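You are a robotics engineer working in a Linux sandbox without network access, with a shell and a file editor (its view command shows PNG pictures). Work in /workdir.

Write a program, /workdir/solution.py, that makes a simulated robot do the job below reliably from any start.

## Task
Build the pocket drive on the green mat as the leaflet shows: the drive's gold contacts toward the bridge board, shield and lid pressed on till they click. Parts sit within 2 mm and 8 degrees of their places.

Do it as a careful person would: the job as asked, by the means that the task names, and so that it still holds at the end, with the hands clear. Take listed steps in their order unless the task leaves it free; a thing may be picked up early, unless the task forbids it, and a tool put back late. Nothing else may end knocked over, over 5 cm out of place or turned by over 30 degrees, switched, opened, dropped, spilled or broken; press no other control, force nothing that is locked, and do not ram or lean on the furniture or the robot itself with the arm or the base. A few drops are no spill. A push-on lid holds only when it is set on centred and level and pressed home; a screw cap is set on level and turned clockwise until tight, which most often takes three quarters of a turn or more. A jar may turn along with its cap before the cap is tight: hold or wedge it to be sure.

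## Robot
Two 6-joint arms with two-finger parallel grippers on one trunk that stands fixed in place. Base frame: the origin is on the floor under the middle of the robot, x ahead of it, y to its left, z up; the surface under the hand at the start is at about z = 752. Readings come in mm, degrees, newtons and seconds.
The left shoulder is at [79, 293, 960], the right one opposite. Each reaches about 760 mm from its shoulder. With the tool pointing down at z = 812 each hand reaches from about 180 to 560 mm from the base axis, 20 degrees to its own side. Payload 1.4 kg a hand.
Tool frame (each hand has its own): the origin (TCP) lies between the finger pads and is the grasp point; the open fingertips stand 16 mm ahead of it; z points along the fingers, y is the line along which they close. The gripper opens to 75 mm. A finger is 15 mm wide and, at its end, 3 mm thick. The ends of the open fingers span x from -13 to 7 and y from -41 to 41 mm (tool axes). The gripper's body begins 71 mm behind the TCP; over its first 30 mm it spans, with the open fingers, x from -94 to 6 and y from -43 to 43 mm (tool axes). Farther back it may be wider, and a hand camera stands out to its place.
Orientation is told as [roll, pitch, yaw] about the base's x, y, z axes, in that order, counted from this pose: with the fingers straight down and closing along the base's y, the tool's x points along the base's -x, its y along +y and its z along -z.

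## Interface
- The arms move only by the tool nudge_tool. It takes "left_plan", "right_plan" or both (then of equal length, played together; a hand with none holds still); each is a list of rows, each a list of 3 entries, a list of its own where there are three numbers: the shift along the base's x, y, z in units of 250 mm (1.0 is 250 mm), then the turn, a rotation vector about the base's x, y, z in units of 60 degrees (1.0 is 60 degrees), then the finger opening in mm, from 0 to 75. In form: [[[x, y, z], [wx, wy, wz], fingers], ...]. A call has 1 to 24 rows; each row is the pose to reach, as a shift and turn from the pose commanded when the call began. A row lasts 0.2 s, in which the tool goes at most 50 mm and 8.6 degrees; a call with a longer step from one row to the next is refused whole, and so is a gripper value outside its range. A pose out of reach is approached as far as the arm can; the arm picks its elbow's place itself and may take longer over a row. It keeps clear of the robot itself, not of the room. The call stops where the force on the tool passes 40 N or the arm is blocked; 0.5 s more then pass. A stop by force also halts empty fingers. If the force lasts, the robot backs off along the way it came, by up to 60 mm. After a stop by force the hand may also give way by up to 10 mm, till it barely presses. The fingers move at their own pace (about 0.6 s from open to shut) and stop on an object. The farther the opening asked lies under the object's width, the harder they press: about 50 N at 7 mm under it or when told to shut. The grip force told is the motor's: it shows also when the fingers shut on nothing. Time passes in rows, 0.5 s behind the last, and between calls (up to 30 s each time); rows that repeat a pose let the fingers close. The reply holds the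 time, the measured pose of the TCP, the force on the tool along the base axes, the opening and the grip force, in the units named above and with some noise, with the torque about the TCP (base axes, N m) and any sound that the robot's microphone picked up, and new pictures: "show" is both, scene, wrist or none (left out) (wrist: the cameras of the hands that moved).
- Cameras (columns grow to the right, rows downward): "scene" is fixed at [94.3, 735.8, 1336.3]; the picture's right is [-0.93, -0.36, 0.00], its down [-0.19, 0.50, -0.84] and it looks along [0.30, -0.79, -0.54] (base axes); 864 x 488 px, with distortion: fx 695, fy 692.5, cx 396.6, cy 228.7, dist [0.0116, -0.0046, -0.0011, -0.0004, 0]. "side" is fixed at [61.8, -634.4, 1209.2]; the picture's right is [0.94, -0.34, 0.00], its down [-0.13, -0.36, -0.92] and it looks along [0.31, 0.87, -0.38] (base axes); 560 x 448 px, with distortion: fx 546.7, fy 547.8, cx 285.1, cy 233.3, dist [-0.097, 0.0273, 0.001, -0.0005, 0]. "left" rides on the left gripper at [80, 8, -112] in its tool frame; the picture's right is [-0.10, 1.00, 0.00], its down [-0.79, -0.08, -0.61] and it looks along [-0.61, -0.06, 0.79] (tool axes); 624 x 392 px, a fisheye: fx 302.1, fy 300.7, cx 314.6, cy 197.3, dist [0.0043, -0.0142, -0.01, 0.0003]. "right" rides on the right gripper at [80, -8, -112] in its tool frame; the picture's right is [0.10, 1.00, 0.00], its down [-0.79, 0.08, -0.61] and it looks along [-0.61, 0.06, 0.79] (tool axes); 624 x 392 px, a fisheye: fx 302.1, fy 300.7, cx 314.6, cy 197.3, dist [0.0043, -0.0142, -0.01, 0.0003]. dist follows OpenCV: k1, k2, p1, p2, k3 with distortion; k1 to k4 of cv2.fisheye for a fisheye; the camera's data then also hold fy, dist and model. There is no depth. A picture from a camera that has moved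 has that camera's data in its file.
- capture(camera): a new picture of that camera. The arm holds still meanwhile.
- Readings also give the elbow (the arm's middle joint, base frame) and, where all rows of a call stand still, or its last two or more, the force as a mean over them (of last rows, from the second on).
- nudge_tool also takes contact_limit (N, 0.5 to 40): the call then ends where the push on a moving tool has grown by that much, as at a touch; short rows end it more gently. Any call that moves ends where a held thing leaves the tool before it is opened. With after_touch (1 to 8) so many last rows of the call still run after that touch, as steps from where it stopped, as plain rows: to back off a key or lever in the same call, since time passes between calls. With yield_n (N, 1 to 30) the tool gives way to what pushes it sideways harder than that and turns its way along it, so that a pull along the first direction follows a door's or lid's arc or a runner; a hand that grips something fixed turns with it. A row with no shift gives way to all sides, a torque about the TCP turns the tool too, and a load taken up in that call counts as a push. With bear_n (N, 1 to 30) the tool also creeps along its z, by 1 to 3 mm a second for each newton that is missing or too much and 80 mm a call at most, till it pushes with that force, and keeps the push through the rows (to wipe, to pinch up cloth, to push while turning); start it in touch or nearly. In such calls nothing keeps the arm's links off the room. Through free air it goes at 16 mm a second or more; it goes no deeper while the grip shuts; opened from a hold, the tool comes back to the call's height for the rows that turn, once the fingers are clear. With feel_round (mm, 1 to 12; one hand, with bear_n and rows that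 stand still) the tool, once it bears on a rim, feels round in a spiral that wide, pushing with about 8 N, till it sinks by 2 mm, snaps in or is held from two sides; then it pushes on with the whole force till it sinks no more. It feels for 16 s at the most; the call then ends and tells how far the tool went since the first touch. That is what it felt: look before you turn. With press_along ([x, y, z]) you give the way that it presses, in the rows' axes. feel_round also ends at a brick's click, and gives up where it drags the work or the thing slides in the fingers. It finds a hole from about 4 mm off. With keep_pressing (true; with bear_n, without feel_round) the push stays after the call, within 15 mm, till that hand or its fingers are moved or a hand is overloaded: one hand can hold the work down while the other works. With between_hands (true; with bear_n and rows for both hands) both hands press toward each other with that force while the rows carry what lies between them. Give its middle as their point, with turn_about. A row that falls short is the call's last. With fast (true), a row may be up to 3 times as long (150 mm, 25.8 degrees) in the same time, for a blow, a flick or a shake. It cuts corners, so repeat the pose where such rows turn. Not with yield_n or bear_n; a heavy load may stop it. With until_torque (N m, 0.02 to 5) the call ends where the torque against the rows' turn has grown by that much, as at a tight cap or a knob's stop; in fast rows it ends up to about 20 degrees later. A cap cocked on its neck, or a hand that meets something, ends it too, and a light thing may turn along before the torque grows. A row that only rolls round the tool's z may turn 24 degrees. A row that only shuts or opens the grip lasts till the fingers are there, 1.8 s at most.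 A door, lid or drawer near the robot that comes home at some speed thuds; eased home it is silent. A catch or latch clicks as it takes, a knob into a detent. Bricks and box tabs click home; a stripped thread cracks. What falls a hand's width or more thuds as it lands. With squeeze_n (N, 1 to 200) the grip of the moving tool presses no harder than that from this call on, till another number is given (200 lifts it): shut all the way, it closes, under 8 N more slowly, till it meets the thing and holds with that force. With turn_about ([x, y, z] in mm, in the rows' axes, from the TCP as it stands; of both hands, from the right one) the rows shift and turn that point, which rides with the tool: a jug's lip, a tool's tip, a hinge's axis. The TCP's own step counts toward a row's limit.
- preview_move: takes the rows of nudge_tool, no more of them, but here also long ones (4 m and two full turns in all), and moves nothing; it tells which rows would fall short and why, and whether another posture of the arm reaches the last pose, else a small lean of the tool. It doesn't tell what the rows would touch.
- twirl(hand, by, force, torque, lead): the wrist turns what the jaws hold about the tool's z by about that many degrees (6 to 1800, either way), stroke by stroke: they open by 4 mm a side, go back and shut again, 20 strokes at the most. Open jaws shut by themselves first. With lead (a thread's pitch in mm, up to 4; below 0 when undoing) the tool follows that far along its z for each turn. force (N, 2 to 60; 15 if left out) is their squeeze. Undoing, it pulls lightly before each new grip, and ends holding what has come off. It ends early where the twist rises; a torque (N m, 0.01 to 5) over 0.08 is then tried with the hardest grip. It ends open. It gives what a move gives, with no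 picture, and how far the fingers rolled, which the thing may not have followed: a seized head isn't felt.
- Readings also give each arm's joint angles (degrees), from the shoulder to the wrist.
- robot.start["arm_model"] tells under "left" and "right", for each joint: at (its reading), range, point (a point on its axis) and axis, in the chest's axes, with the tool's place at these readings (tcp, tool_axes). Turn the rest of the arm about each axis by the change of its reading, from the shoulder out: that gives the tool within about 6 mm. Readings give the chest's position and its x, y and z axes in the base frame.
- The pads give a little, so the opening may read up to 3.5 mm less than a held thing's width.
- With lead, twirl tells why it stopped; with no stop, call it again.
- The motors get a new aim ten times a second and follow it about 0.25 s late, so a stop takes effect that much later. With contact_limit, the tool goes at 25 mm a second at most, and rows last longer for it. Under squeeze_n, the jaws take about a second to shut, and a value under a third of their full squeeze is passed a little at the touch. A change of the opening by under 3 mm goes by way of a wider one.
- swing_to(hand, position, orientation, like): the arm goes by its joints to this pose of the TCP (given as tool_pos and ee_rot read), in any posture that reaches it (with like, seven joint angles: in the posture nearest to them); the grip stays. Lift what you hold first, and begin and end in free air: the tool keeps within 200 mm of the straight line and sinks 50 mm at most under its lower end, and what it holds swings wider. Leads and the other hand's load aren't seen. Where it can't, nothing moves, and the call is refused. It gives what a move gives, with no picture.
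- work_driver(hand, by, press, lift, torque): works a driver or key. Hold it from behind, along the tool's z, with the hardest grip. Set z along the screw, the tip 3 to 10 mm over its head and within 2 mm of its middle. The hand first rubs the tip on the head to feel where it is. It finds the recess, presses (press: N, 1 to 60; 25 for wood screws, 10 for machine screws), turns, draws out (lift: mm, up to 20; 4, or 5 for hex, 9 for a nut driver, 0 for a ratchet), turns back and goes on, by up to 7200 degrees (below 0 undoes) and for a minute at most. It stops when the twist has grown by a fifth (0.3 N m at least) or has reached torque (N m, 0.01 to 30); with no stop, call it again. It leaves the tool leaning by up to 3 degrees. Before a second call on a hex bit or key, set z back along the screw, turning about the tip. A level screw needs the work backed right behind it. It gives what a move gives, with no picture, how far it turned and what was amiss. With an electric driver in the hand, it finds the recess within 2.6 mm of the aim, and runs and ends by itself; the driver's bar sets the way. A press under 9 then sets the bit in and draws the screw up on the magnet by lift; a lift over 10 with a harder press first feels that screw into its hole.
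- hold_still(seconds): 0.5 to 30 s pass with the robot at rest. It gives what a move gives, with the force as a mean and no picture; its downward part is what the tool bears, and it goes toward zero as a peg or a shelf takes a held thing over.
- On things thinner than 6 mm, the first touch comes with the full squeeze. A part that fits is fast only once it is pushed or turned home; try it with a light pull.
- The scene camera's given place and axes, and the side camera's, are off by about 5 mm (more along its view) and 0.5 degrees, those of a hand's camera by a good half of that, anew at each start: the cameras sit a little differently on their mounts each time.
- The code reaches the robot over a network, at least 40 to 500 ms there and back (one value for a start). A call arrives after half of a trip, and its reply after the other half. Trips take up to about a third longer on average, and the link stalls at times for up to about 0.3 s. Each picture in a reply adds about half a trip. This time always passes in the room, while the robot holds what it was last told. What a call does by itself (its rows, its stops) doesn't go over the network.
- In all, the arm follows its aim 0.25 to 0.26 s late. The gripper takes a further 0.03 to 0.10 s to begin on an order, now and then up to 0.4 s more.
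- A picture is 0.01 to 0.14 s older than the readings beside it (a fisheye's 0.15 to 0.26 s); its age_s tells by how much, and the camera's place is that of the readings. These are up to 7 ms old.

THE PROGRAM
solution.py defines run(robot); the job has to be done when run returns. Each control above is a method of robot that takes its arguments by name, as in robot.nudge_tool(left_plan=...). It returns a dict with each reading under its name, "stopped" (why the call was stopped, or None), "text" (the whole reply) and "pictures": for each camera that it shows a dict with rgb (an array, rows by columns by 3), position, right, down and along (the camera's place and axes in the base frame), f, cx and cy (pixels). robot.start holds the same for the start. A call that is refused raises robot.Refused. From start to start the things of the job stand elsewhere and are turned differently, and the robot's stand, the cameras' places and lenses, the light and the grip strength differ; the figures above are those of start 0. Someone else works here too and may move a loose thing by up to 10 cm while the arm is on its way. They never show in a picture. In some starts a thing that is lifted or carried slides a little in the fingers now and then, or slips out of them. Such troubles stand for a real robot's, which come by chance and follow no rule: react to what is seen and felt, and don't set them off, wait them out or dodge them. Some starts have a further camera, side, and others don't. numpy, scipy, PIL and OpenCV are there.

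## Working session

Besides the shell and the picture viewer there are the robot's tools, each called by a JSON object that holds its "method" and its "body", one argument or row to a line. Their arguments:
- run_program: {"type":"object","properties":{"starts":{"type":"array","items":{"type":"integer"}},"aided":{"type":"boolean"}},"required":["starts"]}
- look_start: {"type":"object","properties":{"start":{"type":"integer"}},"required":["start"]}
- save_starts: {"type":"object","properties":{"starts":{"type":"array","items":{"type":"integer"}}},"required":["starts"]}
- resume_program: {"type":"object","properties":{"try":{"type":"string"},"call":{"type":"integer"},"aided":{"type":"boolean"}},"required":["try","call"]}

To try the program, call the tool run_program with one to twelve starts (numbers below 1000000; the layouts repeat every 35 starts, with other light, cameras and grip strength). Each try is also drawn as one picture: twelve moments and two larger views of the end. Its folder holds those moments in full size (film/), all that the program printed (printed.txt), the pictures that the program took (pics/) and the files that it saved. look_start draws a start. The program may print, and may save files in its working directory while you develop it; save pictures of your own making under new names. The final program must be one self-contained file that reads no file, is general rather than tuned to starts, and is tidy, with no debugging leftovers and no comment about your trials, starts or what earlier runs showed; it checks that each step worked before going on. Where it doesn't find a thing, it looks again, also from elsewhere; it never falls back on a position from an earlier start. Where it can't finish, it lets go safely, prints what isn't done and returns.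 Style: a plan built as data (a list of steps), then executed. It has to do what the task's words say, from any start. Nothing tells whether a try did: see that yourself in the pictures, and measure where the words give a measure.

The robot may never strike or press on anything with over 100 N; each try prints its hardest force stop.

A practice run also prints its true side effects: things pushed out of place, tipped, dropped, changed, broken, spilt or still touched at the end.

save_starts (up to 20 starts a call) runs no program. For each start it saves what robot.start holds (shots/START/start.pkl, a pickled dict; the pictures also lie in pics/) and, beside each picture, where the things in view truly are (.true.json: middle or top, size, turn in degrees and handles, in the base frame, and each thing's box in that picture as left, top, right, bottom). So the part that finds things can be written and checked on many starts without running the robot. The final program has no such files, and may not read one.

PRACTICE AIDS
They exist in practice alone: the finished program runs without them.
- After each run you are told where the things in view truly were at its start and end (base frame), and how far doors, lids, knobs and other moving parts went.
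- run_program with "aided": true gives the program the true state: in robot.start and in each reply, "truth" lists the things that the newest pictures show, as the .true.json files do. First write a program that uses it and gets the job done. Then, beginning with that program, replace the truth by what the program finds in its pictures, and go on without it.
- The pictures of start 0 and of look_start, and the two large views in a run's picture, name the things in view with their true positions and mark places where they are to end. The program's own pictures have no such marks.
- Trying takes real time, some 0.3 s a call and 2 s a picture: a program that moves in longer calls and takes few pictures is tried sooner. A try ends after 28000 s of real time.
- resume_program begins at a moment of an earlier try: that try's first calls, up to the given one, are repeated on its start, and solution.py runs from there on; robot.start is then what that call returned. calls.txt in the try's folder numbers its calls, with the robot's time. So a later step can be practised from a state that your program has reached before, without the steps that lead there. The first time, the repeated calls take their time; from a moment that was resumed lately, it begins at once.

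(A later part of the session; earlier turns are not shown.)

```bash
cd /workdir; wc -l src/*.py; cat src/b_vision.py
```

```text
    77 src/a_geom.py
    65 src/a_trace.py
   328 src/b_vision.py
   281 src/c_parts.py
   322 src/d_arm.py
   575 src/e_world.py
   340 src/f_plan.py
   632 src/g_job.py
  2620 total
# ---------------------------------------------------------------- pictures and model fitting

SIDE_SHADE = 0.42


class View:
    """One picture with its lens and the camera pose that came with it."""

    def __init__(self, picture):
        self.rgb = np.ascontiguousarray(picture["rgb"][..., :3])
        self.height, self.width = self.rgb.shape[:2]
        self.focal = np.array([picture["f"], picture.get("fy", picture["f"])], float)
        self.centre = np.array([picture["cx"], picture["cy"]], float)
        self.dist = np.array(picture.get("dist", np.zeros(5)), float)
        self.fisheye = picture.get("model") == "fisheye"
        axes = np.column_stack([picture[k] for k in ("right", "down", "along")])
        self.hidden, self.smaller = None, {}
        self.told = pose(picture["position"], Rotation.from_matrix(axes).as_matrix())

    def shrunk(self, factor):
        if factor == 1:
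            return self
        if factor not in self.smaller:
            small = self.smaller[factor] = copy.copy(self)
            small.width, small.height = self.width // factor, self.height // factor
            small.rgb = cv2.resize(self.rgb[:small.height * factor, :small.width * factor],
                                   (small.width, small.height), interpolation=cv2.INTER_AREA)
            small.focal, small.centre = self.focal / factor, (self.centre + 0.5) / factor - 0.5
            if self.hidden is not None:
                small.hidden = cv2.resize(self.hidden.astype(np.float32), (small.width, small.height),
                                          interpolation=cv2.INTER_AREA) > 0.2
        return self.smaller[factor]

    def masked(self, hidden):
        """The same picture with these pixels left out of all fits."""
        other = copy.copy(self)
        other.hidden = hidden if self.hidden is None else hidden | self.hidden
        other.smaller = {}
        return other

    def _bend(self, angle):
        k, a2 = self.dist, angle * angle
        return 1 + a2 * (k[0] + a2 * (k[1] + a2 * (k[2] + a2 * k[3])))

    def _warp(self, xy):
        k1, k2, p1, p2, k3 = self.dist
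        x, y = xy[..., 0], xy[..., 1]
        r2 = x * x + y * y
        gain = 1 + r2 * (k1 + r2 * (k2 + r2 * k3))
        return np.stack([x * gain + 2 * p1 * x * y + p2 * (r2 + 2 * x * x),
                         y * gain + 2 * p2 * x * y + p1 * (r2 + 2 * y * y)], -1)

    def project(self, points):
        """Pixels of points given in the camera's frame."""
        xy, z = points[..., :2], points[..., 2]
        if self.fisheye:
            r = np.hypot(xy[..., 0], xy[..., 1]) + 1e-6
            angle = np.minimum(np.arctan2(r, z), 1.4)
            xy = xy * (angle * self._bend(angle) / r)[..., None]
        else:
            xy = self._warp(np.clip(xy / np.maximum(z, 1.0)[..., None], -1.2, 1.2))
        return xy * self.focal + self.centre

    def rays(self, pixels):
        bent = (np.asarray(pixels, float) - self.centre) / self.focal
        if self.fisheye:
            r = np.hypot(bent[..., 0], bent[..., 1]) + 1e-9
            angle = r
            for _ in range(4):
                angle = r / self._bend(angle)
            return np.concatenate([bent * (np.sin(angle) / r)[..., None], np.cos(angle)[..., None]], -1)
        xy = bent
        for _ in range(5):
            xy = xy + bent - self._warp(xy)
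        return np.concatenate([xy, np.ones_like(xy[..., :1])], -1)

    def inside(self, pixels, border=2):
        u, v = pixels[..., 0], pixels[..., 1]
        ok = (u >= border) & (v >= border) & (u < self.width - border) & (v < self.height - border)
        if self.fisheye:
            ok &= np.hypot(u - self.centre[0], v - self.centre[1]) < 0.48 * self.width
        return ok


def rect(x0, x1, y0, y1, radius=0.0):
    x0, x1, y0, y1 = min(x0, x1), max(x0, x1), min(y0, y1), max(y0, y1)
    corners = [(x1 - radius, y1 - radius), (x0 + radius, y1 - radius),
               (x0 + radius, y0 + radius), (x1 - radius, y0 + radius)]
    steps = (0, 30, 60, 90) if radius else (0,)
    return np.array([(x + radius * math.cos(math.radians(90 * i + a)), y + radius * math.sin(math.radians(90 * i + a)))
                     for i, (x, y) in enumerate(corners) for a in steps])


def disc(x, y, radius):
    angles = np.radians(np.arange(15, 360, 30))
    return np.column_stack([x + radius * np.cos(angles), y + radius * np.sin(angles)])


@dataclass
class Block:
    """An upright prism; `top` tapers it, `hole` makes it a ring. The name's first word is its material."""
    name: str
    outline: np.ndarray
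    z0: float
    z1: float
    top: np.ndarray = None
    hole: np.ndarray = None

    def at(self, T):
        """The same block after a level move."""
        outline, top, hole = (None if ring is None else ring @ T[:2, :2].T + T[:2, 3]
                              for ring in (self.outline, self.top, self.hole))
        return Block(self.name, outline, self.z0 + T[2, 3], self.z1 + T[2, 3], top, hole)


class Shape:
    """Blocks cut into level slices, so that drawing from the bottom up hides what has to be hidden.

    `stance` may lean the whole.
    """

    def __init__(self, blocks, stance=pose()):
        self.blocks = blocks
        self.names = ["ground"]
        faces = []
        levels = sorted({round(z, 3) for b in blocks for z in (b.z0, b.z1)})
        for block in blocks:
            top = block.outline if block.top is None else block.top
            rings = [(block.outline, top)] + ([] if block.hole is None else [(block.hole[::-1],) * 2])
            cuts = [z for z in levels if block.z0 - 1e-3 <= z <= block.z1 + 1e-3]
            for low, high in zip(cuts, cuts[1:]):
                for foot, head in rings:
                    under, over = (self._ring(foot + (head - foot) * (z - block.z0) / (block.z1 - block.z0), z)
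                                   for z in (low, high))
                    for i in range(len(foot)):
                        quad = np.array([under[i - 1], under[i], over[i], over[i - 1]])
                        normal = np.cross(quad[1] - quad[0], quad[3] - quad[0])
                        side = round(math.atan2(normal[1], normal[0]) / (math.pi / 2)) % 4
                        faces.append(([quad], normal / norm(normal), high, f"{block.name.split()[0]} side {side}"))
            faces.append(([self._ring(head, block.z1) for _, head in rings], np.array([0, 0, 1.0]),
                          block.z1 + 0.002, f"{block.name} top"))
        faces = [([carry(stance, loop) for loop in f[0]], stance[:3, :3] @ f[1], *f[2:]) for f in faces]
        self.names += sorted({f[3] for f in faces})
        self.label = np.array([self.names.index(f[3]) for f in faces] + [0])
        stuffs = sorted({name.split()[0] for name in self.names})
        self.shading = np.array([[(SIDE_SHADE if "side" in name else 1.0) * (name.split()[0] == stuff)
                                  for stuff in stuffs] for name in self.names], np.float32)
        self.normal = np.array([f[1] for f in faces])
        self.middle = np.array([f[0][0].mean(0) for f in faces])
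        self.rank = np.array([f[2] for f in faces])
        self.span = np.array([(f[0][0][:, 2].min(), f[0][0][:, 2].max()) for f in faces])
        points, self.loops, count = [], [], 0
        for face in faces:
            self.loops.append([])
            for loop in face[0]:
                points.append(self._dense(loop))
                self.loops[-1].append(slice(count, count + len(points[-1])))
                count += len(points[-1])
        self.points = np.vstack(points)

    @staticmethod
    def _ring(outline, z):
        return np.column_stack([outline, np.full(len(outline), z)])

    @staticmethod
    def _dense(loop):
        return np.vstack([np.linspace(a, b, int(norm(b - a) / 9) + 1, endpoint=False)
                          for a, b in zip(loop, np.roll(loop, -1, 0))])

    def draw(self, view, T, box, zoom):
        """Numbers of the faces in drawing order for each sample of the box, and that order."""
        eye = inv(T)[:3, 3] - self.middle
        front = np.flatnonzero((eye * self.normal).sum(1) > 0)
        order = front[np.lexsort((-norm(eye[front], axis=1), self.rank[front]))]
        pixels = (view.project(carry(T, self.points)) - box[:2] + 0.5) * zoom - 0.5
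        fixed = np.round(pixels * 16).astype(np.int32)
        canvas = np.zeros((box[3] * zoom, box[2] * zoom), np.uint16)
        for number, face in enumerate(order, 1):
            cv2.fillPoly(canvas, [fixed[s] for s in self.loops[face]], number, cv2.LINE_8, 4)
        return canvas, np.r_[-1, order]

    def cover(self, view, T, grow=0):
        canvas, _ = self.draw(view, T, np.array([0, 0, view.width, view.height]), 1)
        return cv2.dilate((canvas > 0).astype(np.uint8), np.ones((2 * grow + 1,) * 2, np.uint8)) > 0


@dataclass
class Fit:
    T: np.ndarray
    info: np.ndarray
    misfit: float = 1.0
    seen: float = 0.0
    colours: dict = None
    explained: float = 0.0


def compare(view, shape, T, blur, merge, tile, sharp):
    """Draws the shape with the face colours that suit the picture best, and gives the misfit and its slope."""
    pixels = view.project(carry(T, shape.points))
    share = view.inside(pixels).mean()
    pad = 3 + 2 * blur
    low = np.maximum(pixels.min(0) - pad, 0).astype(int)
    size = (np.minimum(pixels.max(0) + pad, (view.width, view.height)) - low).astype(int) + 1
    if share < 0.15 or size.min() < 6:
        return None
    tiles = np.maximum(np.round(size / tile), 1).astype(int)
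    edge = -(-size // tiles)
    w, h = edge * tiles
    box = np.r_[low, w, h]
    zoom = 4 if w * h > 6000 or merge else 6
    canvas, order = shape.draw(view, T, box, zoom)
    used, compact = np.unique(shape.label[order], return_inverse=True)
    cells = (np.arange(h * zoom)[:, None] // zoom * w + np.arange(w * zoom) // zoom) * len(used)
    cover = np.bincount((cells + compact[canvas]).ravel(), minlength=w * h * len(used))
    cover = cover.reshape(h, w, -1).astype(np.float32) / zoom ** 2
    if len(used) < 2:
        return None
    shading = shape.shading[used]
    shading = shading[:, shading.any(0)]
    if merge:
        cover, shading = cover @ shading, np.eye(shading.shape[1], dtype=np.float32)
    cover = cv2.GaussianBlur(cover, (0, 0), math.hypot(blur, sharp))

    u, v = np.meshgrid(np.arange(w) + low[0], np.arange(h) + low[1])
    valid = view.inside(np.dstack([u, v]))
    u, v = np.minimum(u, view.width - 1), np.minimum(v, view.height - 1)
    if view.hidden is not None:
        valid &= ~view.hidden[v, u]
    mass = cv2.GaussianBlur(valid.astype(np.float32), (0, 0), blur)
    image = cv2.GaussianBlur(view.rgb[v, u] * valid[..., None].astype(np.float32), (0, 0), blur)
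    image /= np.maximum(mass, 1e-3)[..., None]
    du, dv = (cv2.Sobel(cover, -1, i, 1 - i, ksize=1, scale=0.5) for i in (1, 0))
    near = np.einsum("ijk,ijk->ij", du, du) + np.einsum("ijk,ijk->ij", dv, dv) > (0.012 / (blur + 1)) ** 2
    weight = near * valid * np.clip(2 * mass - 1, 0, 1)
    if weight.sum() < 40:
        return None

    # Each pixel moves with the point of the uppermost face around it.
    uppermost = cv2.dilate(canvas[zoom // 2::zoom, zoom // 2::zoom], np.ones((5, 5), np.uint8))
    face = order[uppermost][near]
    eye = inv(T)
    rays = view.rays(np.column_stack([u[near], v[near]])) @ eye[:3, :3].T
    slant = np.minimum((rays * shape.normal[face]).sum(1), -1e-4)
    z = eye[2, 3] + rays[:, 2] * ((shape.middle[face] - eye[:3, 3]) * shape.normal[face]).sum(1) / slant
    z = np.where(face < 0, shape.span.mean(), np.clip(z, *shape.span[face].T))
    points = eye[:3, 3] + rays * ((z - eye[2, 3]) / np.minimum(rays[:, 2], -1e-3))[:, None]
    seen_at = carry(T, points)
    origin = view.project(seen_at)
    shifts = np.stack([view.project(seen_at + 0.01 * T[:3, k]) - origin for k in range(3)], 1) * 100
    flow = np.zeros((h, w, 2, 6), np.float32)
    flow[near] = np.concatenate([shifts.transpose(0, 2, 1),
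                                 np.radians(np.cross(points[:, None], shifts.transpose(0, 2, 1)))], -1)

    def split(a):
        a = a.reshape(tiles[1], edge[1], tiles[0], edge[0], -1).transpose(0, 2, 1, 3, 4)
        return a.reshape(tiles.prod(), edge.prod(), -1)

    busy = split(weight).sum((1, 2)) > 3
    A, du, dv, image, flow, base = (split(a)[busy].astype(np.float32) for a in (cover, du, dv, image, flow, weight))
    weight = base
    ridge, slack = (np.eye(n, dtype=np.float32) for n in shading.shape)
    for _ in range(2):
        Aw = (A * weight).transpose(0, 2, 1)
        gram, pull = Aw @ A, Aw @ image
        mean = (image * weight).sum((0, 1)) / weight.sum()
        shaded = shading @ np.linalg.solve(shading.T @ gram.sum(0) @ shading + 0.1 * slack,
                                           shading.T @ pull.sum(0) + 0.1 * mean)
        overall = np.linalg.solve(gram.sum(0) + ridge, pull.sum(0) + shaded)
        colours = np.linalg.solve(gram + 3 * ridge, pull + 3 * overall)
        rest = image - A @ colours
        scatter = (rest * weight).reshape(-1, 3).T @ rest.reshape(-1, 3) / weight.sum()
        white = np.linalg.cholesky(inv(scatter + np.eye(3) * (1 + 0.03 * np.trace(scatter)))).astype(np.float32)
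        weight = base / (1 + np.square(rest @ white).sum(-1, keepdims=True) / 8)
    colours, odd = colours @ white, rest @ white
    slope = -((du @ colours)[..., None] * flow[:, :, None, :6] + (dv @ colours)[..., None] * flow[:, :, None, 6:])
    slope = slope.reshape(len(A), -1, 18)
    slope -= A @ np.linalg.solve(gram + 3 * ridge, Aw @ slope)
    slope = slope.reshape(-1, 6)
    scaled = slope * np.repeat(weight.ravel(), 3)[:, None] / (12 * (blur ** 2 + sharp ** 2))
    plain = image - (image * base).sum(1, keepdims=True) / base.sum(1, keepdims=True)
    faces = zip(used, overall, (A * base).sum((0, 1)))
    fit = Fit(T, (scaled.T @ slope).astype(float),
              misfit=float(np.sqrt((rest ** 2 * base).sum() / (plain ** 2 * base).sum())),
              seen=float(share * base.sum() / near.sum()),
              colours={} if merge else {shape.names[k]: (colour, float(area)) for k, colour, area in faces},
              explained=float(((plain ** 2 - rest ** 2) * base).sum()))
    return fit, (scaled.T @ odd.ravel()).astype(float)


def refine(view, shape, guess, prior, reach=2, tile=24, start=None, fine=True, steps=8):
    """Pose of the shape in the camera's frame.

    `prior` tells how firmly the guess holds, in the shape's axes; `reach` is how many pixels it may be off.
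    """
    T, fit = guess if start is None else start, None
    stages = [(k, 1.0, True) for k in (8, 4, 2, 1) if 2 * k <= reach] + [(1, 0.6, False)] * fine
    for factor, blur, merge in stages:
        small = view.shrunk(factor)
        for _ in range(steps):
            result = compare(small, shape, T, blur, merge, 2 * tile if merge else tile, 0.4 + 0.5 / factor)
            if result is None:
                if factor == 1:
                    return None
                break
            fit, pull = result
            step = np.linalg.solve(fit.info + prior, pull - prior @ to_six(inv(guess) @ T))
            change = np.abs(small.project(carry(T @ from_six(step), shape.points[::7]))
                            - small.project(carry(T, shape.points[::7]))).max()
            T = T @ from_six(step * min(1.0, 2.5 / max(change, 1e-6)))
            if change < (0.3 if merge else 0.1):
                break
    fit.T = T
    return fit


def refine_twice(view, shape, guess, prior, reach, start=None):
    """As `refine`. A fit that comes out much nearer or farther than the guess has to beat one from the guessed depth."""
    fit = refine(view, shape, guess, prior, reach, start=start)
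    if fit is None:
        return None
    off, eye, top = inv(guess) @ fit.T, inv(guess)[:3, 3], shape.span.max()
    ray = carry(off, (0, 0, top)) - eye
    if abs(ray[2] + eye[2] - top) < 0.02 * eye[2]:
        return fit
    spot = eye + ray * (top - eye[2]) / ray[2]
    other = refine(view, shape, guess, prior, 4, start=guess @ flat(*spot[:2], 0, yaw_of(off)))
    return other if other is not None and other.misfit < fit.misfit else fit
```

```bash
cd /workdir; cat dev/t91.py; cat dev/ed.py
```

```text
from t31 import *
BARE=Shape([b for b in DRIVE.shape.blocks if 'paper' not in b.name])
run=sys.argv[1]
for f in fits(run):
    if f['tag'] in ('measure drive','hunt drive') and f['T'] is not None:
        v=masked_view(run,f); g=f['guess']; prior=spread(4,4,4,1.5,1.5,2)
        a=refine(v,DRIVE.shape,g,prior,2,start=f['T'])
        b=refine(v,BARE,g,prior,8)
        c=refine(v,DRIVE.shape,g,prior,0,start=b.T)
        print(f['call'],f['arm'][0],int(norm(g[:3,3])),*[f"| {to_six(inv(g)@x.T)[:3].round(1)} {x.misfit:.2f} {x.explained/1e3:.0f}" for x in (a,b,c)])
def sub(path, old, new, count=1):
    path='/workdir/src/'+path
    s=open(path).read()
    assert s.count(old)>=1, (path, old)
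    assert count!=1 or s.count(old)==1, (path, old, s.count(old))
    open(path,'w').write(s.replace(old,new))
def span(path, start, end, new):
    path='/workdir/src/'+path
    s=open(path).read()
    assert s.count(start)==1, (path,start,s.count(start))
    a=s.index(start); b=s.index(end,a+1) if end else len(s)
    open(path,'w').write(s[:a]+new+s[b:])
```

```bash
cd /workdir; cat src/e_world.py
```

```text
# ---------------------------------------------------------------- what is known of the table

def from_state(numbers):
    """The pose of a part from its x, y, z, lean about x and y, and yaw."""
    return pose(numbers[:3], rot((*numbers[3:5], 0)) @ turn_about(2, numbers[5]))


def to_state(T):
    return np.r_[T[:3, 3], to_six(T @ flat(0, 0, 0, -yaw_of(T)))[3:5], yaw_of(T)]


def block_boxes(block):
    """(pose of the foot, half size and height) of the box round a block; a ring gives four."""
    low, high = block.outline.min(0), block.outline.max(0)
    corners = [(low, high)]
    if block.hole is not None:
        (x0, y0), (x1, y1) = block.hole.min(0), block.hole.max(0)
        corners = [(low, (x0, high[1])), (low, (high[0], y0)), ((x1, low[1]), high), ((low[0], y1), high)]
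    return [(flat(*np.add(a, b) / 2, 0), (*np.subtract(b, a) / 2, block.z1)) for a, b in corners]


def hits(points, boxes, margin):
    """For each set of points, whether one lies in or under one of the boxes."""
    touched = np.zeros(points.shape[:-2], bool)
    for T, half in boxes:
        local = carry(inv(T), points)
        touched |= ((np.abs(local[..., :2]) < np.add(half[:2], margin)).all(-1) & (local[..., 2] < half[2] + margin)).any(-1)
    return touched


class Thing:
    """A part. It lies loose (`place` tells where), is held (`in_hand`), or is fitted (`seat`, in the case's frame).

    It is `upset` from when it falls, goes missing or is found askew until it is seen to stand upright on its own.
    """

    def __init__(self, world, kind, score):
        self.world, self.kind, self.score = world, kind, score
        self.slot = slice(len(world.state), len(world.state) + 6)
        self.own_shape, self.riders, self.failed_holds = kind.shape, [], []
        self.holder = self.gripped = self.in_hand = self.seat = self.move = None
        self.measured = self.upset = self.checked = self.pressed = self.clicked = False

    @property
    def shape(self):
        return self.own_shape if self.kind is self.kind.sort else self.kind.shape

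    @property
    def place(self):
        if self.seat is not None:
            return self.world.case.place @ self.seat
        if self.holder is not None:
            return self.holder.hand @ self.in_hand
        return from_state(self.world.state[self.slot])

    @property
    def middle(self):
        return carry(self.place, (0, 0, self.kind.half[2] / 2))

    def covers(self, point, margin):
        return (np.abs(carry(inv(self.place), point)[:2]) < np.add(self.kind.half[:2], margin)).all()


@dataclass
class Sight:
    """A picture of a hand's camera, with the fingers masked."""
    view: View
    arm: Arm
    joints: np.ndarray
    gain: np.ndarray

    @property
    def camera(self):
        return self.arm.camera_at(self.joints, self.arm.errors)


def tinted(fit, gain):
    """Whether the coloured faces of a fitted shape have their colours."""
    votes = {}
    for name, (colour, area) in fit.colours.items():
        tint = TINTS.get(name.split()[0])
        if tint and name.endswith("top") and colour.max() < 235:
            votes.setdefault(tint, []).append((colour_maps(np.maximum(colour, 0), gain)[tint], area))
    return all(sum((share - 0.3) * area for share, area in faces) >= -2 for faces in votes.values())


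def believable(fit, kind, gain, least_seen=0.45, clutter=0.0):
    return (fit is not None and fit.misfit < kind.misfit + clutter and fit.seen > least_seen
            and (kind is CASE or tinted(fit, gain)))


def board_end(view, shape, T):
    """The case's pose the right way round, judged by what is inside it; None if that does not show."""
    view, fittings = view.masked(~INSIDE.cover(view, T)), Shape(shape.blocks[2:])
    poses = [T, T @ flat(0, 0, 0, 180)]
    fits = [refine(view, fittings, T, spread(0.7, 0.7, 0.7, 0.3, 0.3, 0.5), reach=2, steps=3) for T in poses]
    misfits = [1.0 if fit is None else min(fit.misfit, 1.0) for fit in fits]
    trace("board end", misfits)
    return poses[np.argmin(misfits)] if min(misfits) < max(misfits) - 0.15 else None


def hollowness(sight, place):
    """How deep a dark band runs within the top of a shield that lies flat; upside down, its inner wall shows so."""
    grid = np.mgrid[-7.5:7.6:0.5, -7.5:7.6:0.5].transpose(1, 2, 0)
    points = carry(inv(sight.camera) @ place, np.dstack([grid, np.full(grid.shape[:2], SHIELD.half[2])]))
    top = cv2.remap(sight.view.rgb[..., 0], sight.view.project(points).astype(np.float32), None, cv2.INTER_LINEAR) + 1.0
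    filled = cv2.morphologyEx(np.pad(top, 8), cv2.MORPH_CLOSE, np.ones((15, 15), np.uint8))[8:-8, 8:-8]
    return np.percentile((1 - top / filled)[4:-4, 4:-4], 85)


def identify(view, kind, shape, guess, prior, yaws):
    """The best fit of a shape at a spot, of all the ways in which it may be turned."""
    guesses = [guess @ flat(0, 0, 0, yaw) for yaw in yaws] + [guess @ ROUND_STRIPE] * (kind is LID)
    fits = [refine(view, shape, T, prior, reach=16 if kind.big else 4, fine=False, steps=8 if kind.big else 3)
            for T in guesses]
    rough = sorted(((f, T) for f, T in zip(fits, guesses) if f is not None), key=lambda pair: pair[0].misfit)
    fits = [f for f in (refine_twice(view, shape, T, prior, 2, f.T) for f, T in rough[:4]) if f is not None]
    fit = min(fits, key=lambda f: -f.explained if kind is LID else f.misfit, default=None)
    if kind is CASE and fit is not None:
        T = board_end(view, shape, fit.T)
        return None if T is None else refine(view, shape, T, prior)
    return fit


def fit_noise(fit, kind):
    """Covariance of a fitted pose, with the errors that sharpness and shading cause."""
    along = np.r_[inv(fit.T)[:3, 3], 0, 0, 0] * (0.0025 if kind.big else 0.03)
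    return (2 * inv(fit.info + spread(30, 30, 30, 20, 20, 20)) + np.outer(along, along)
            + np.diag(np.square([0.1, 0.1, 0.1, 0.25, 0.25, 0.05])))


class Guess:
    """How a part may lie, pieced together from pictures taken from several sides. A `level` one keeps height and lean."""

    def __init__(self, kind, shape, start, sigma, camera_sigma, level=False):
        self.kind, self.shape, self.start, self.misfits = kind, shape, start, []
        self.prior = spread(sigma, sigma, *([0.01] * 3 if level else [sigma, 3 * sigma, 3 * sigma]), 3 * sigma)
        self.info, self.pull = self.prior / 4, np.zeros(6)
        self.noise, self.reach = np.diag([camera_sigma ** 2] * 3 + [0.0] * 3), 8 if sigma > 2 else 4

    @property
    def offset(self):
        return np.linalg.solve(self.info, self.pull)

    @property
    def place(self):
        return self.start @ from_six(self.offset)

    def add(self, view, gain, eye, clutter):
        """Takes in a picture. `eye` is the pose, as the camera has it, of the frame in which the part is placed."""
        fitter = refine_twice if self.kind.big else refine
        fit = fitter(view, self.shape, eye @ self.place, self.prior, self.reach)
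        good = believable(fit, self.kind, gain, 0.4, clutter)
        self.misfits.append(fit.misfit if good else 1.0)
        trace("   view", self.kind.name, self.kind.up, fit and to_six(inv(eye @ self.start) @ fit.T), fit and fit.misfit, good)
        if good:
            weight = inv(fit_noise(fit, self.kind) + self.noise)
            self.info, self.pull = self.info + weight, self.pull + weight @ to_six(inv(eye @ self.start) @ fit.T)


class World:
    """One Kalman filter over the errors of both arms and the places of the loose parts, and a map of the free mat."""

    def __init__(self, robot):
        self.robot = robot
        self.arms = [Arm(robot, "left"), Arm(robot, "right")]
        count = len(ERROR_SIGMAS)
        self.slots = {arm: slice(i * count, (i + 1) * count) for i, arm in enumerate(self.arms)}
        self.state = np.concatenate([arm.errors for arm in self.arms])
        self.cov = block_diag(*(arm.error_covariance() for arm in self.arms))
        self.loose, self.fitted, self.fixtures = [], [], []
        self.active, self.bounds = None, None
        self.gains, self.last_joints = {}, {arm: arm.joints for arm in self.arms}
        self.tip_fits, self.close_looks = {arm: [] for arm in self.arms}, dict.fromkeys(self.arms, 0)
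        self.plot = Plot(100, 820, -460, 500, 4.0)
        self.green, self.weight = (np.zeros(self.plot.xy.shape[:2]) for _ in range(2))

    def known(self, sort=None):
        """The loose parts that were seen from close by."""
        return [t for t in self.loose if (t.measured or t.upset) and sort in (None, t.kind.sort)]

    def inside(self, sort):
        return [t for t in self.fitted if t.kind is sort]

    def missing(self, sort):
        return max(0, COUNTS[sort] - len(self.known(sort)) - len(self.inside(sort)))

    @property
    def case(self):
        return next(iter(self.known(CASE)), None)

    # -------- the filter

    def add(self, kind, place, score):
        thing = Thing(self, kind, score)
        self.state, self.cov = np.pad(self.state, (0, 6)), np.pad(self.cov, (0, 6))
        self.put(thing, place, 30, 30)
        self.loose.append(thing)
        return thing

    def add_beside(self, drive, kind):
        """Adds a part where its rest on the tray is. It shares the doubt about the drive's place."""
        thing, slope = self.add(kind, drive.place @ ON_TRAY[kind], drive.score), np.eye(6)
        slope[:3, 5] = np.radians(np.cross((0, 0, 1), thing.place[:3, 3] - drive.place[:3, 3]))
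        self.cov[thing.slot] = slope @ self.cov[drive.slot]
        self.cov[:, thing.slot] = self.cov[:, drive.slot] @ slope.T
        self.cov[thing.slot, thing.slot] += np.diag(np.square([2.0, 2.0, 0.2, 0.02, 0.02, 2.0]))
        thing.measured, thing.upset = drive.measured, drive.upset

    def put(self, thing, place, sigma, sigma_yaw, resting=True):
        """Forgets where a thing was and takes it to be about here, `resting` level at just this height or not."""
        self.state[thing.slot] = to_state(place)
        self.cov[thing.slot], self.cov[:, thing.slot] = 0, 0
        height, lean = (1.0, 3.0) if not resting else (0.1, 0.02) if place[2, 3] < TABLE + 1 else (0.3, 0.05)
        self.cov[thing.slot, thing.slot] = np.diag(np.square([sigma, sigma, height, lean, lean, sigma_yaw]))

    def disturb(self, thing, sigma):
        self.cov[thing.slot, thing.slot] += np.diag([sigma, sigma, 0, 0, 0, sigma]) ** 2

    def _loosen(self, arm, factor):
        play = np.r_[self.slots[arm]][PLAY]
        self.cov[play, play] += np.square(factor * ERROR_SIGMAS[PLAY])

    def _share_errors(self):
        for arm, slot in self.slots.items():
            arm.errors = self.state[slot].copy()

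    def _expect(self, sight, thing, state):
        """The thing's pose in the camera's frame at this state, and its slope by the state."""
        arm, slot = sight.arm, self.slots[sight.arm]

        def seen(x):
            return inv(arm.camera_at(sight.joints, x[slot])) @ from_state(x[thing.slot])

        T, slope = seen(state), np.zeros((6, len(state)))
        for i in np.r_[slot, thing.slot]:
            nudged = state.copy()
            nudged[i] += 1e-3
            slope[:, i] = to_six(inv(T) @ seen(nudged)) / 1e-3
        return T, slope

    def _update(self, sight, thing, fit, limit=40.0):
        """Takes in a fitted pose, unless it is at odds with what is known."""
        state = self.state
        for _ in range(2):
            T, slope = self._expect(sight, thing, state)
            surprise = to_six(inv(T) @ fit.T) + slope @ (state - self.state)
            weight = inv(slope @ self.cov @ slope.T + fit_noise(fit, thing.kind))
            gain = self.cov @ slope.T @ weight
            state = self.state + gain @ surprise
        trace("update", thing.kind.name, to_six(inv(self._expect(sight, thing, self.state)[0]) @ fit.T), surprise @ weight @ surprise, fit.misfit, fit.seen)
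        if surprise @ weight @ surprise > limit:
            return False
        self.state, self.cov = state, self.cov - gain @ slope @ self.cov
        self._share_errors()
        thing.measured, thing.score = True, 2.0
        self.close_looks[sight.arm] += thing.kind.big
        return True

    # -------- the mat and what stands on it

    def map_mat(self, view, camera, gain, trust):
        maps, shown = self.plot.paint(view, camera, TABLE, gain, 58 if trust > 1 else 72)
        self.weight = np.where(shown, np.minimum(self.weight, 3) + trust, self.weight)
        self.green += shown * (maps["green"] - self.green) * trust / np.maximum(self.weight, trust)
        self.bounds = None

    def mat_bounds(self):
        """Least and greatest x and y of the green mat."""
        if self.bounds is not None:
            return self.bounds
        green = cv2.morphologyEx((self.green > 0.45).astype(np.uint8), cv2.MORPH_OPEN, np.ones((5, 5), np.uint8))
        count, labels, stats, _ = cv2.connectedComponentsWithStats(green)
        large = [i for i in range(1, count) if stats[i, cv2.CC_STAT_AREA] * self.plot.step ** 2 > 7000]
        if not large:
            raise Trouble("the green mat is not in view")
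        points = self.plot.xy[np.isin(labels, large)]
        self.bounds = points.min(0), points.max(0)
        return self.bounds

    def footprint(self, place, half, margin=0.0):
        local = (self.plot.xy - place[:2, 3]) @ place[:2, :2]
        return (np.abs(local) < np.add(half[:2], margin)).all(-1)

    def free_room(self, mover):
        """For each cell of the map, how far the bare mat reaches round it once this thing is lifted."""
        free = cv2.medianBlur((self.green > 0.5).astype(np.uint8), 3) > 0
        if mover.holder is None and mover.place[2, 3] < TABLE + 5:
            free |= self.footprint(mover.place, mover.kind.half, 12)
        for place, half in self.boxes(mover):
            free &= ~self.footprint(place, half, 2)
        return cv2.distanceTransform(np.pad(free, 1).astype(np.uint8), cv2.DIST_L2, 5)[1:-1, 1:-1] * self.plot.step

    def boxes(self, but=None, around=None):
        """Boxes round all that stands on the table. A case that reaches to the point `around` comes in detail."""
        boxes = list(self.fixtures)
        for thing in self.loose:
            if thing.measured and thing is not but and thing.holder is None:
                if thing.kind is CASE and around is not None and thing.covers(around, 25):
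                    boxes += [(thing.place @ T, half) for block in thing.shape.blocks for T, half in block_boxes(block)]
                else:
                    boxes.append((thing.place, thing.kind.half))
        return boxes

    def level_at(self, point, but):
        """Height of what a part would rest on at this point."""
        return max([TABLE] + [T[2, 3] + half[2] for T, half in self.boxes(but, point)
                              if (np.abs(carry(inv(T), point)[:2]) < half[:2]).all()])

    def crowded(self, thing, point, margin):
        return hits(np.array([[(*point[:2], TABLE)]]), self.boxes(thing), margin)[0]

    def clutter(self, thing, point):
< truncated lines 316-325 >
...rn (kind not in ON_TRAY and self.over_tray(point)) or any(
            t.covers(point, 4) for t in self.loose if t.measured and t.kind is not kind and t.holder is None)

    def over_tray(self, point):
        return hits(np.array([[(*point[:2], TABLE)]]), self.fixtures, 0.0)[0]

    # -------- pictures

    def see(self, arm):
        """Takes in the picture of the arm's last reply."""
        view = View(arm.reply["pictures"][arm.name])
        keep = np.ones(len(self.state))
        keep[self.slots[arm]][PLAY] = math.exp(-0.4 - np.abs(arm.joints - self.last_joints[arm]).mean() / 10)
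        self.last_joints[arm] = arm.joints
        self.state, self.cov = self.state * keep, self.cov * np.outer(keep, keep)
        self.cov[self.slots[arm], self.slots[arm]] += np.diag((1 - keep[self.slots[arm]] ** 2) * ERROR_SIGMAS ** 2)
        self._share_errors()
        gain = mat_gain(view.rgb)
        if gain is not None or arm not in self.gains:
            self.gains[arm] = np.ones(3, np.float32) if gain is None else gain
        if len(self.tip_fits[arm]) < 5 and arm.held is None and arm.width > 50:
            self._find_tips(arm, view)
        fingers = Shape(finger_blocks(arm.width, body=True)).cover(view, arm.tips, 2)
        fingers[275:] = True
        sight = Sight(view.masked(fingers), arm, arm.joints, self.gains[arm])
        if self.close_looks[arm] >= 2 and arm.held is None:
            self.map_mat(sight.view, sight.camera, sight.gain, 10.0)
        return sight

    def _find_tips(self, arm, view):
        """Measures where the fingertips are in the camera's frame."""
        lower = np.zeros((view.height, view.width), bool)
        lower[232:] = True
        fit = refine(view.masked(lower), Shape(finger_blocks(arm.width)), inv(arm.mount),
                     spread(4, 4, 4, 0.2, 0.1, 0.2), reach=16)
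        if fit is not None and fit.misfit < 0.5:
            self.tip_fits[arm].append(to_six(arm.mount @ fit.T))
            arm.tips = inv(arm.mount) @ from_six(np.median(self.tip_fits[arm], 0))
            trace("tips", arm.name, self.tip_fits[arm][-1], fit.misfit)

    def candidates(self, view, camera, gain, kind, level, near=None, radius=400.0, alone=True):
        """(score, pose) of what looks like this kind of part, standing at this level over the mat."""
        low, high = self.mat_bounds()
        beyond = 14 if alone or kind is BOARD else 45
        low, high = low - beyond, high + (14, beyond)
        if near is not None:
            low, high = np.maximum(low, near - radius), np.minimum(high, near + radius)
        if (high - low).min() < 20:
            return []
        plot = Plot(low[0], high[0], low[1], high[1], 3.0 if kind.big else 2.0)
        maps, _ = plot.paint(view, camera, level + kind.face, gain, 72)
        found = [(score, flat(x, y, level, yaw))
                 for score, x, y, yaw in plot.search(maps, kind, 6 if kind is BUMPER else 3, alone)]
        if not alone:
            return [(score, T) for score, T in found if score > 0.3]
        found = [(score - max(0.0, self.overhang(kind, T) - 15) / 50, T) for score, T in found]
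        return [(score, T) for score, T in found if score > 0.42 and not self.taken(T[:3, 3], kind)]

    def overhang(self, kind, place):
        """How far a part would stand out over the mat's edge."""
        (low, high), extent = self.mat_bounds(), np.abs(place[:2, :2]) @ kind.half[:2]
        return (np.maximum(low - place[:2, 3], place[:2, 3] - high) + extent).max()

    def glance(self, view, camera, gain):
        """Notes what a far picture seems to show of the missing parts, to be checked from close by."""
        for kind in filter(self.missing, SOUGHT):
            for score, place in self.candidates(view, camera, gain, kind, ON_REST if kind in ON_TRAY else TABLE):
                same = [t for t in self.loose if t.kind is kind and apart(t.place, place)[0] < 18 + 0.4 * kind.radius]
                if not same:
                    self.add(kind, place, score)
                elif not same[0].measured:
                    same[0].score = min(1.9, max(same[0].score, score) + 0.1)

    @staticmethod
    def _without_held(sight):
        held = sight.arm.held
        return sight.view.masked(held.shape.cover(sight.view, sight.arm.tips @ held.in_hand, 3)) if held else sight.view

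    def in_view(self, sight, thing):
        """The share of a thing that the picture should show."""
        local = carry(inv(sight.camera) @ thing.place, thing.kind.shape.points)
        pixels = sight.view.project(local)
        pixels = pixels[sight.view.inside(pixels, 6) & (local[:, 2] > 0)].astype(int)
        return (~self._without_held(sight).hidden[pixels[:, 1], pixels[:, 0]]).sum() / len(local)

    def measure(self, sight, thing, least_seen=0.45, insist=True):
        """Fits a thing about where it is expected, and takes the result in; to `insist`, even if it has shifted."""
        T, slope = self._expect(sight, thing, self.state)
        doubt = 2 * slope @ self.cov @ slope.T + np.diag([1.0, 1.0, 1.0, 0.5, 0.5, 1.0])
        reach = 2 * sight.view.focal[0] * math.sqrt(np.trace(doubt[:3, :3])) / norm(T[:3, 3])
        fit = refine_twice(self._without_held(sight), thing.shape, T, inv(doubt), min(max(reach, 4), 16))
        trace_fit(sight, thing.shape, fit, T, 'measure ' + thing.kind.name)
        clutter = max(0.2 * thing.upset, 0.1 * (sight.arm.held is not None), self.clutter(thing, thing.place[:3, 3]))
        if believable(fit, thing.kind, sight.gain, least_seen, clutter):
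            if self._update(sight, thing, fit):
                return True
            if insist:
                self.disturb(thing, 2.0)
                self._loosen(sight.arm, 3.0)
                return self._update(sight, thing, fit)
        trace("not measured", thing.kind.name, fit and (fit.misfit, fit.seen, tinted(fit, sight.gain)))
        return False

    def steady(self, sight, but=None):
        """Corrects the arm's errors by the large parts that show well and lie undisturbed."""
        for thing in self.known():
            covered = any(t.upset and t.kind.big and norm(t.middle - thing.middle) < 100 for t in self.loose)
            if (thing.kind.big and thing is not but and thing.holder is None and not covered
                    and norm(thing.middle - sight.camera[:3, 3]) < 320 and self.in_view(sight, thing) > 0.7):
                self.measure(sight, thing, insist=False)

    def hunt(self, sight, thing, radius=140.0):
        """Searches a picture for a thing that is not just where it was expected; the nearest of its kind will do."""
        view, kind, before = self._without_held(sight), thing.kind, thing.place
        found = self.candidates(view, sight.camera, sight.gain, kind, before[2, 3], before[:2, 3], radius)
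        twins = [t for t in self.known(kind) if t is not thing]
        lean = 0.7 if self.close_looks[sight.arm] >= 2 else 3.0
        yaws = {CASE: (0, 180), DRIVE: (0, 180), BUMPER: range(0, 360, 30), SHIELD: (0, 30, 60)}.get(kind, (0,))
        for _, guess in sorted(found, key=lambda c: apart(before, c[1])[0] - 60 * c[0]):
            if any(apart(t.place, guess)[0] < 12 for t in twins):
                continue
            fit = identify(view, kind, thing.shape, inv(sight.camera) @ guess, spread(8, 8, 3 * lean, lean, lean, 20), yaws)
            trace("identify", kind.name, guess[:2, 3], fit and (fit.misfit, fit.seen, tinted(fit, sight.gain)))
            clutter = self.clutter(thing, guess[:3, 3]) - 0.07 * (not thing.measured)
            if not believable(fit, kind, sight.gain, clutter=clutter):
                continue
            trace_fit(sight, thing.shape, fit, fit.T, 'hunt ' + thing.kind.name)
            place = sight.camera @ fit.T
            self.put(thing, flat(*place[:2, 3], guess[2, 3], yaw_of(place)), 30, 30)
            if self._update(sight, thing, fit, 40.0 if thing.measured else 24.0):
                return True
            self.put(thing, before, 30, 30)
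        return False

    def spot(self, sight, thing, least_seen=0.45):
        """Measures a known thing, which may have been shifted on the mat. Tells whether it was found."""
        return self.measure(sight, thing, least_seen) or (thing.place[2, 3] < TABLE + 1 and self.hunt(sight, thing))

    def search(self, sight, thing, laxness):
        """Guesses at how an upset part lies, at the spot of a picture that looks most like it."""
        sort, view, eye, best = thing.kind.sort, sight.view, inv(sight.camera), []
        for other in self.loose + self.fitted:
            alike = [b for b in other.kind.shape.blocks if b.name.split()[0] in LOOKALIKES.get(sort, ())]
            if alike and other.measured:
                view = view.masked(Shape(alike).cover(view, eye @ other.place, 4))
        for _, guess in self.candidates(view, sight.camera, sight.gain, sort, TABLE, alone=False)[:3]:
            ray, height = sight.camera[:3, 3] - carry(guess, (0, 0, sort.face)), TABLE
            for _ in range(2):
                height = self.level_at(guess[:3, 3] + ray * (height - TABLE) / ray[2], thing)
            guess, found = moved(guess, ray * (height - TABLE) / ray[2]), []
            level = sort in (SHIELD, BUMPER) and not self.crowded(thing, guess[:3, 3], 12.0)
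            prior = spread(8, 8, *([0.01] * 3 if level else [12 if sort.big else 3, 8, 8]), 20)
            for kind in LIES[sort]:
                shape = thing.own_shape if kind is sort else kind.shape
                yaws = (0, 180) if kind.big else range(0, kind.period, 30)
                fit = identify(sight.view, kind, shape, eye @ guess, prior, yaws)
                trace("search", kind.name, kind.up, guess[:3, 3], level, fit and (fit.misfit, fit.seen, tinted(fit, sight.gain)))
                if believable(fit, kind, sight.gain, 0.5 if kind.big else 0.7, 0.25):
                    place = sight.camera @ fit.T
                    place = flat(*place[:2, 3], TABLE, yaw_of(place)) if level else place
                    found += [(fit.misfit, Guess(kind, shape, place @ flat(0, 0, 0, yaw), 2.5, 0.6, level))
                              for yaw in range(0, 360, 90 if kind is ROOFED_BUMPER else 360)]
            found.sort(key=lambda pair: pair[0])
            if found and found[0][0] < (best[0][0] if best else sort.misfit + laxness):
                best = found
            if best and best[0][0] < 0.7 * sort.misfit:
                break
        return [guess for _, guess in best]

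    def adopt(self, thing, guess):
        """Takes a guess for the truth. The thing stays upset unless it stands upright on the mat or on its rest."""
        place, kind = guess.place, guess.kind
        middle = carry(place, (0, 0, kind.half[2] / 2))
        levels = [self.level_at(middle, thing)] + [ON_PLATE, ON_REST] * bool(self.over_tray(middle))
        level = min(levels, key=lambda level: abs(level - place[2, 3]))
        resting = tilt_of(place) < (2.0 if kind.big else 7.0) and abs(max(place[2, 3], TABLE) - level) < 3.5
        if resting or tilt_of(place) > 25:
            place = flat(*middle[:2], level if resting else middle[2] - kind.half[2] / 2, yaw_of(place))
        place[2, 3] = max(place[2, 3], TABLE)
        thing.kind, thing.measured = kind, True
        thing.upset = not (resting and kind is kind.sort and (level == TABLE or (level == ON_REST and kind in ON_TRAY)))
        self.put(thing, place, 2, 3, resting)

    def lose(self, thing):
        """Notes that a thing is no longer where or as it should be."""
        place = thing.place
        if thing.holder is not None:
            spot = place[:3, 3] if thing.holder.dropped_at is None else thing.holder.dropped_at
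            thing.holder.held = thing.holder = None
            place = flat(*spot[:2], TABLE, yaw_of(place))
        if thing.seat is not None:
            self.fitted.remove(thing)
            self.loose.append(thing)
            thing.seat = None
            self._furnish_case()
        thing.measured, thing.upset = False, True
        self.put(thing, place, 30, 30)

    # -------- parts in the hand and in the case

    def take(self, arm, thing, in_hand):
        if thing.holder is None and thing.place[2, 3] < TABLE + 1:
            self.green[self.footprint(thing.place, thing.kind.half, 10)] = 1.0
        arm.held, arm.held_width, arm.dropped_at = thing, arm.width, None
        thing.holder, thing.in_hand, thing.gripped = arm, in_hand, in_hand

    def release(self, arm):
        thing, place = arm.held, arm.held.place
        arm.held = thing.holder = None
        self.put(thing, flat(*place[:2, 3], TABLE, yaw_of(place)), 3, 4)

    @staticmethod
    def measure_held(sight):
        """Fits the part in the fingers. A small part keeps its height and lean there, which one picture cannot tell."""
        arm, thing = sight.arm, sight.arm.held
        gripped, fit = arm.tips @ thing.gripped, None
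        if thing.kind.big:
            prior, reaches = seen_from(thing.gripped, spread(2, 0.4, 0.8, 0.7, 3, 1)), (1, 4, 8)
        else:
            prior, reaches = seen_from(flat(0, 0, 0, yaw_of(thing.gripped)), spread(3, 0.3, 0.005, 0.005, 0.005, 0.7)), (4,)
        for reach in reaches:
            if reach < 8 or fit is None or fit.misfit > 0.42:
                other = refine(sight.view, thing.shape, gripped, prior, reach, start=arm.tips @ thing.in_hand)
                if fit is None or (other is not None and other.misfit < fit.misfit - 0.005 * reach):
                    fit = other
        trace_fit(sight, thing.shape, fit, arm.tips @ thing.gripped, 'held ' + thing.kind.name)
        return inv(arm.tips) @ fit.T if believable(fit, thing.kind, sight.gain, 0.07, 0.12) else None

    def without_neighbours(self, sight, thing):
        """The picture without the other fitted parts, as far as they stand beside this one."""
        eye, others = inv(sight.camera), [t for t in self.fitted if t is not thing and t.kind is not SHIELD]
        hidden = np.any([t.shape.cover(sight.view, eye @ t.place, 1) for t in others] + [sight.view.hidden], 0)
        return sight.view.masked(hidden & ~thing.shape.cover(sight.view, eye @ thing.place, 2))

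    def fit_in(self, thing, seat):
        if thing in self.loose:
            self.loose.remove(thing)
            self.fitted.append(thing)
        thing.seat = flat(*seat[:3, 3], yaw_of(seat))
        self._furnish_case()

    def fasten(self, thing, carrier):
        """Makes a part that has snapped onto another one a piece of it."""
        place = inv(carrier.seat) @ thing.seat
        carrier.own_shape = Shape(carrier.shape.blocks + [block.at(place) for block in thing.shape.blocks])
        carrier.riders = [(place, thing.kind.half)]
        self._furnish_case()

    def _furnish_case(self):
        parts = [t for t in self.fitted if not (t.kind is SHIELD and t.clicked)]
        self.case.own_shape = Shape(CASE.shape.blocks + [b.at(t.seat) for t in parts for b in t.shape.blocks])
```

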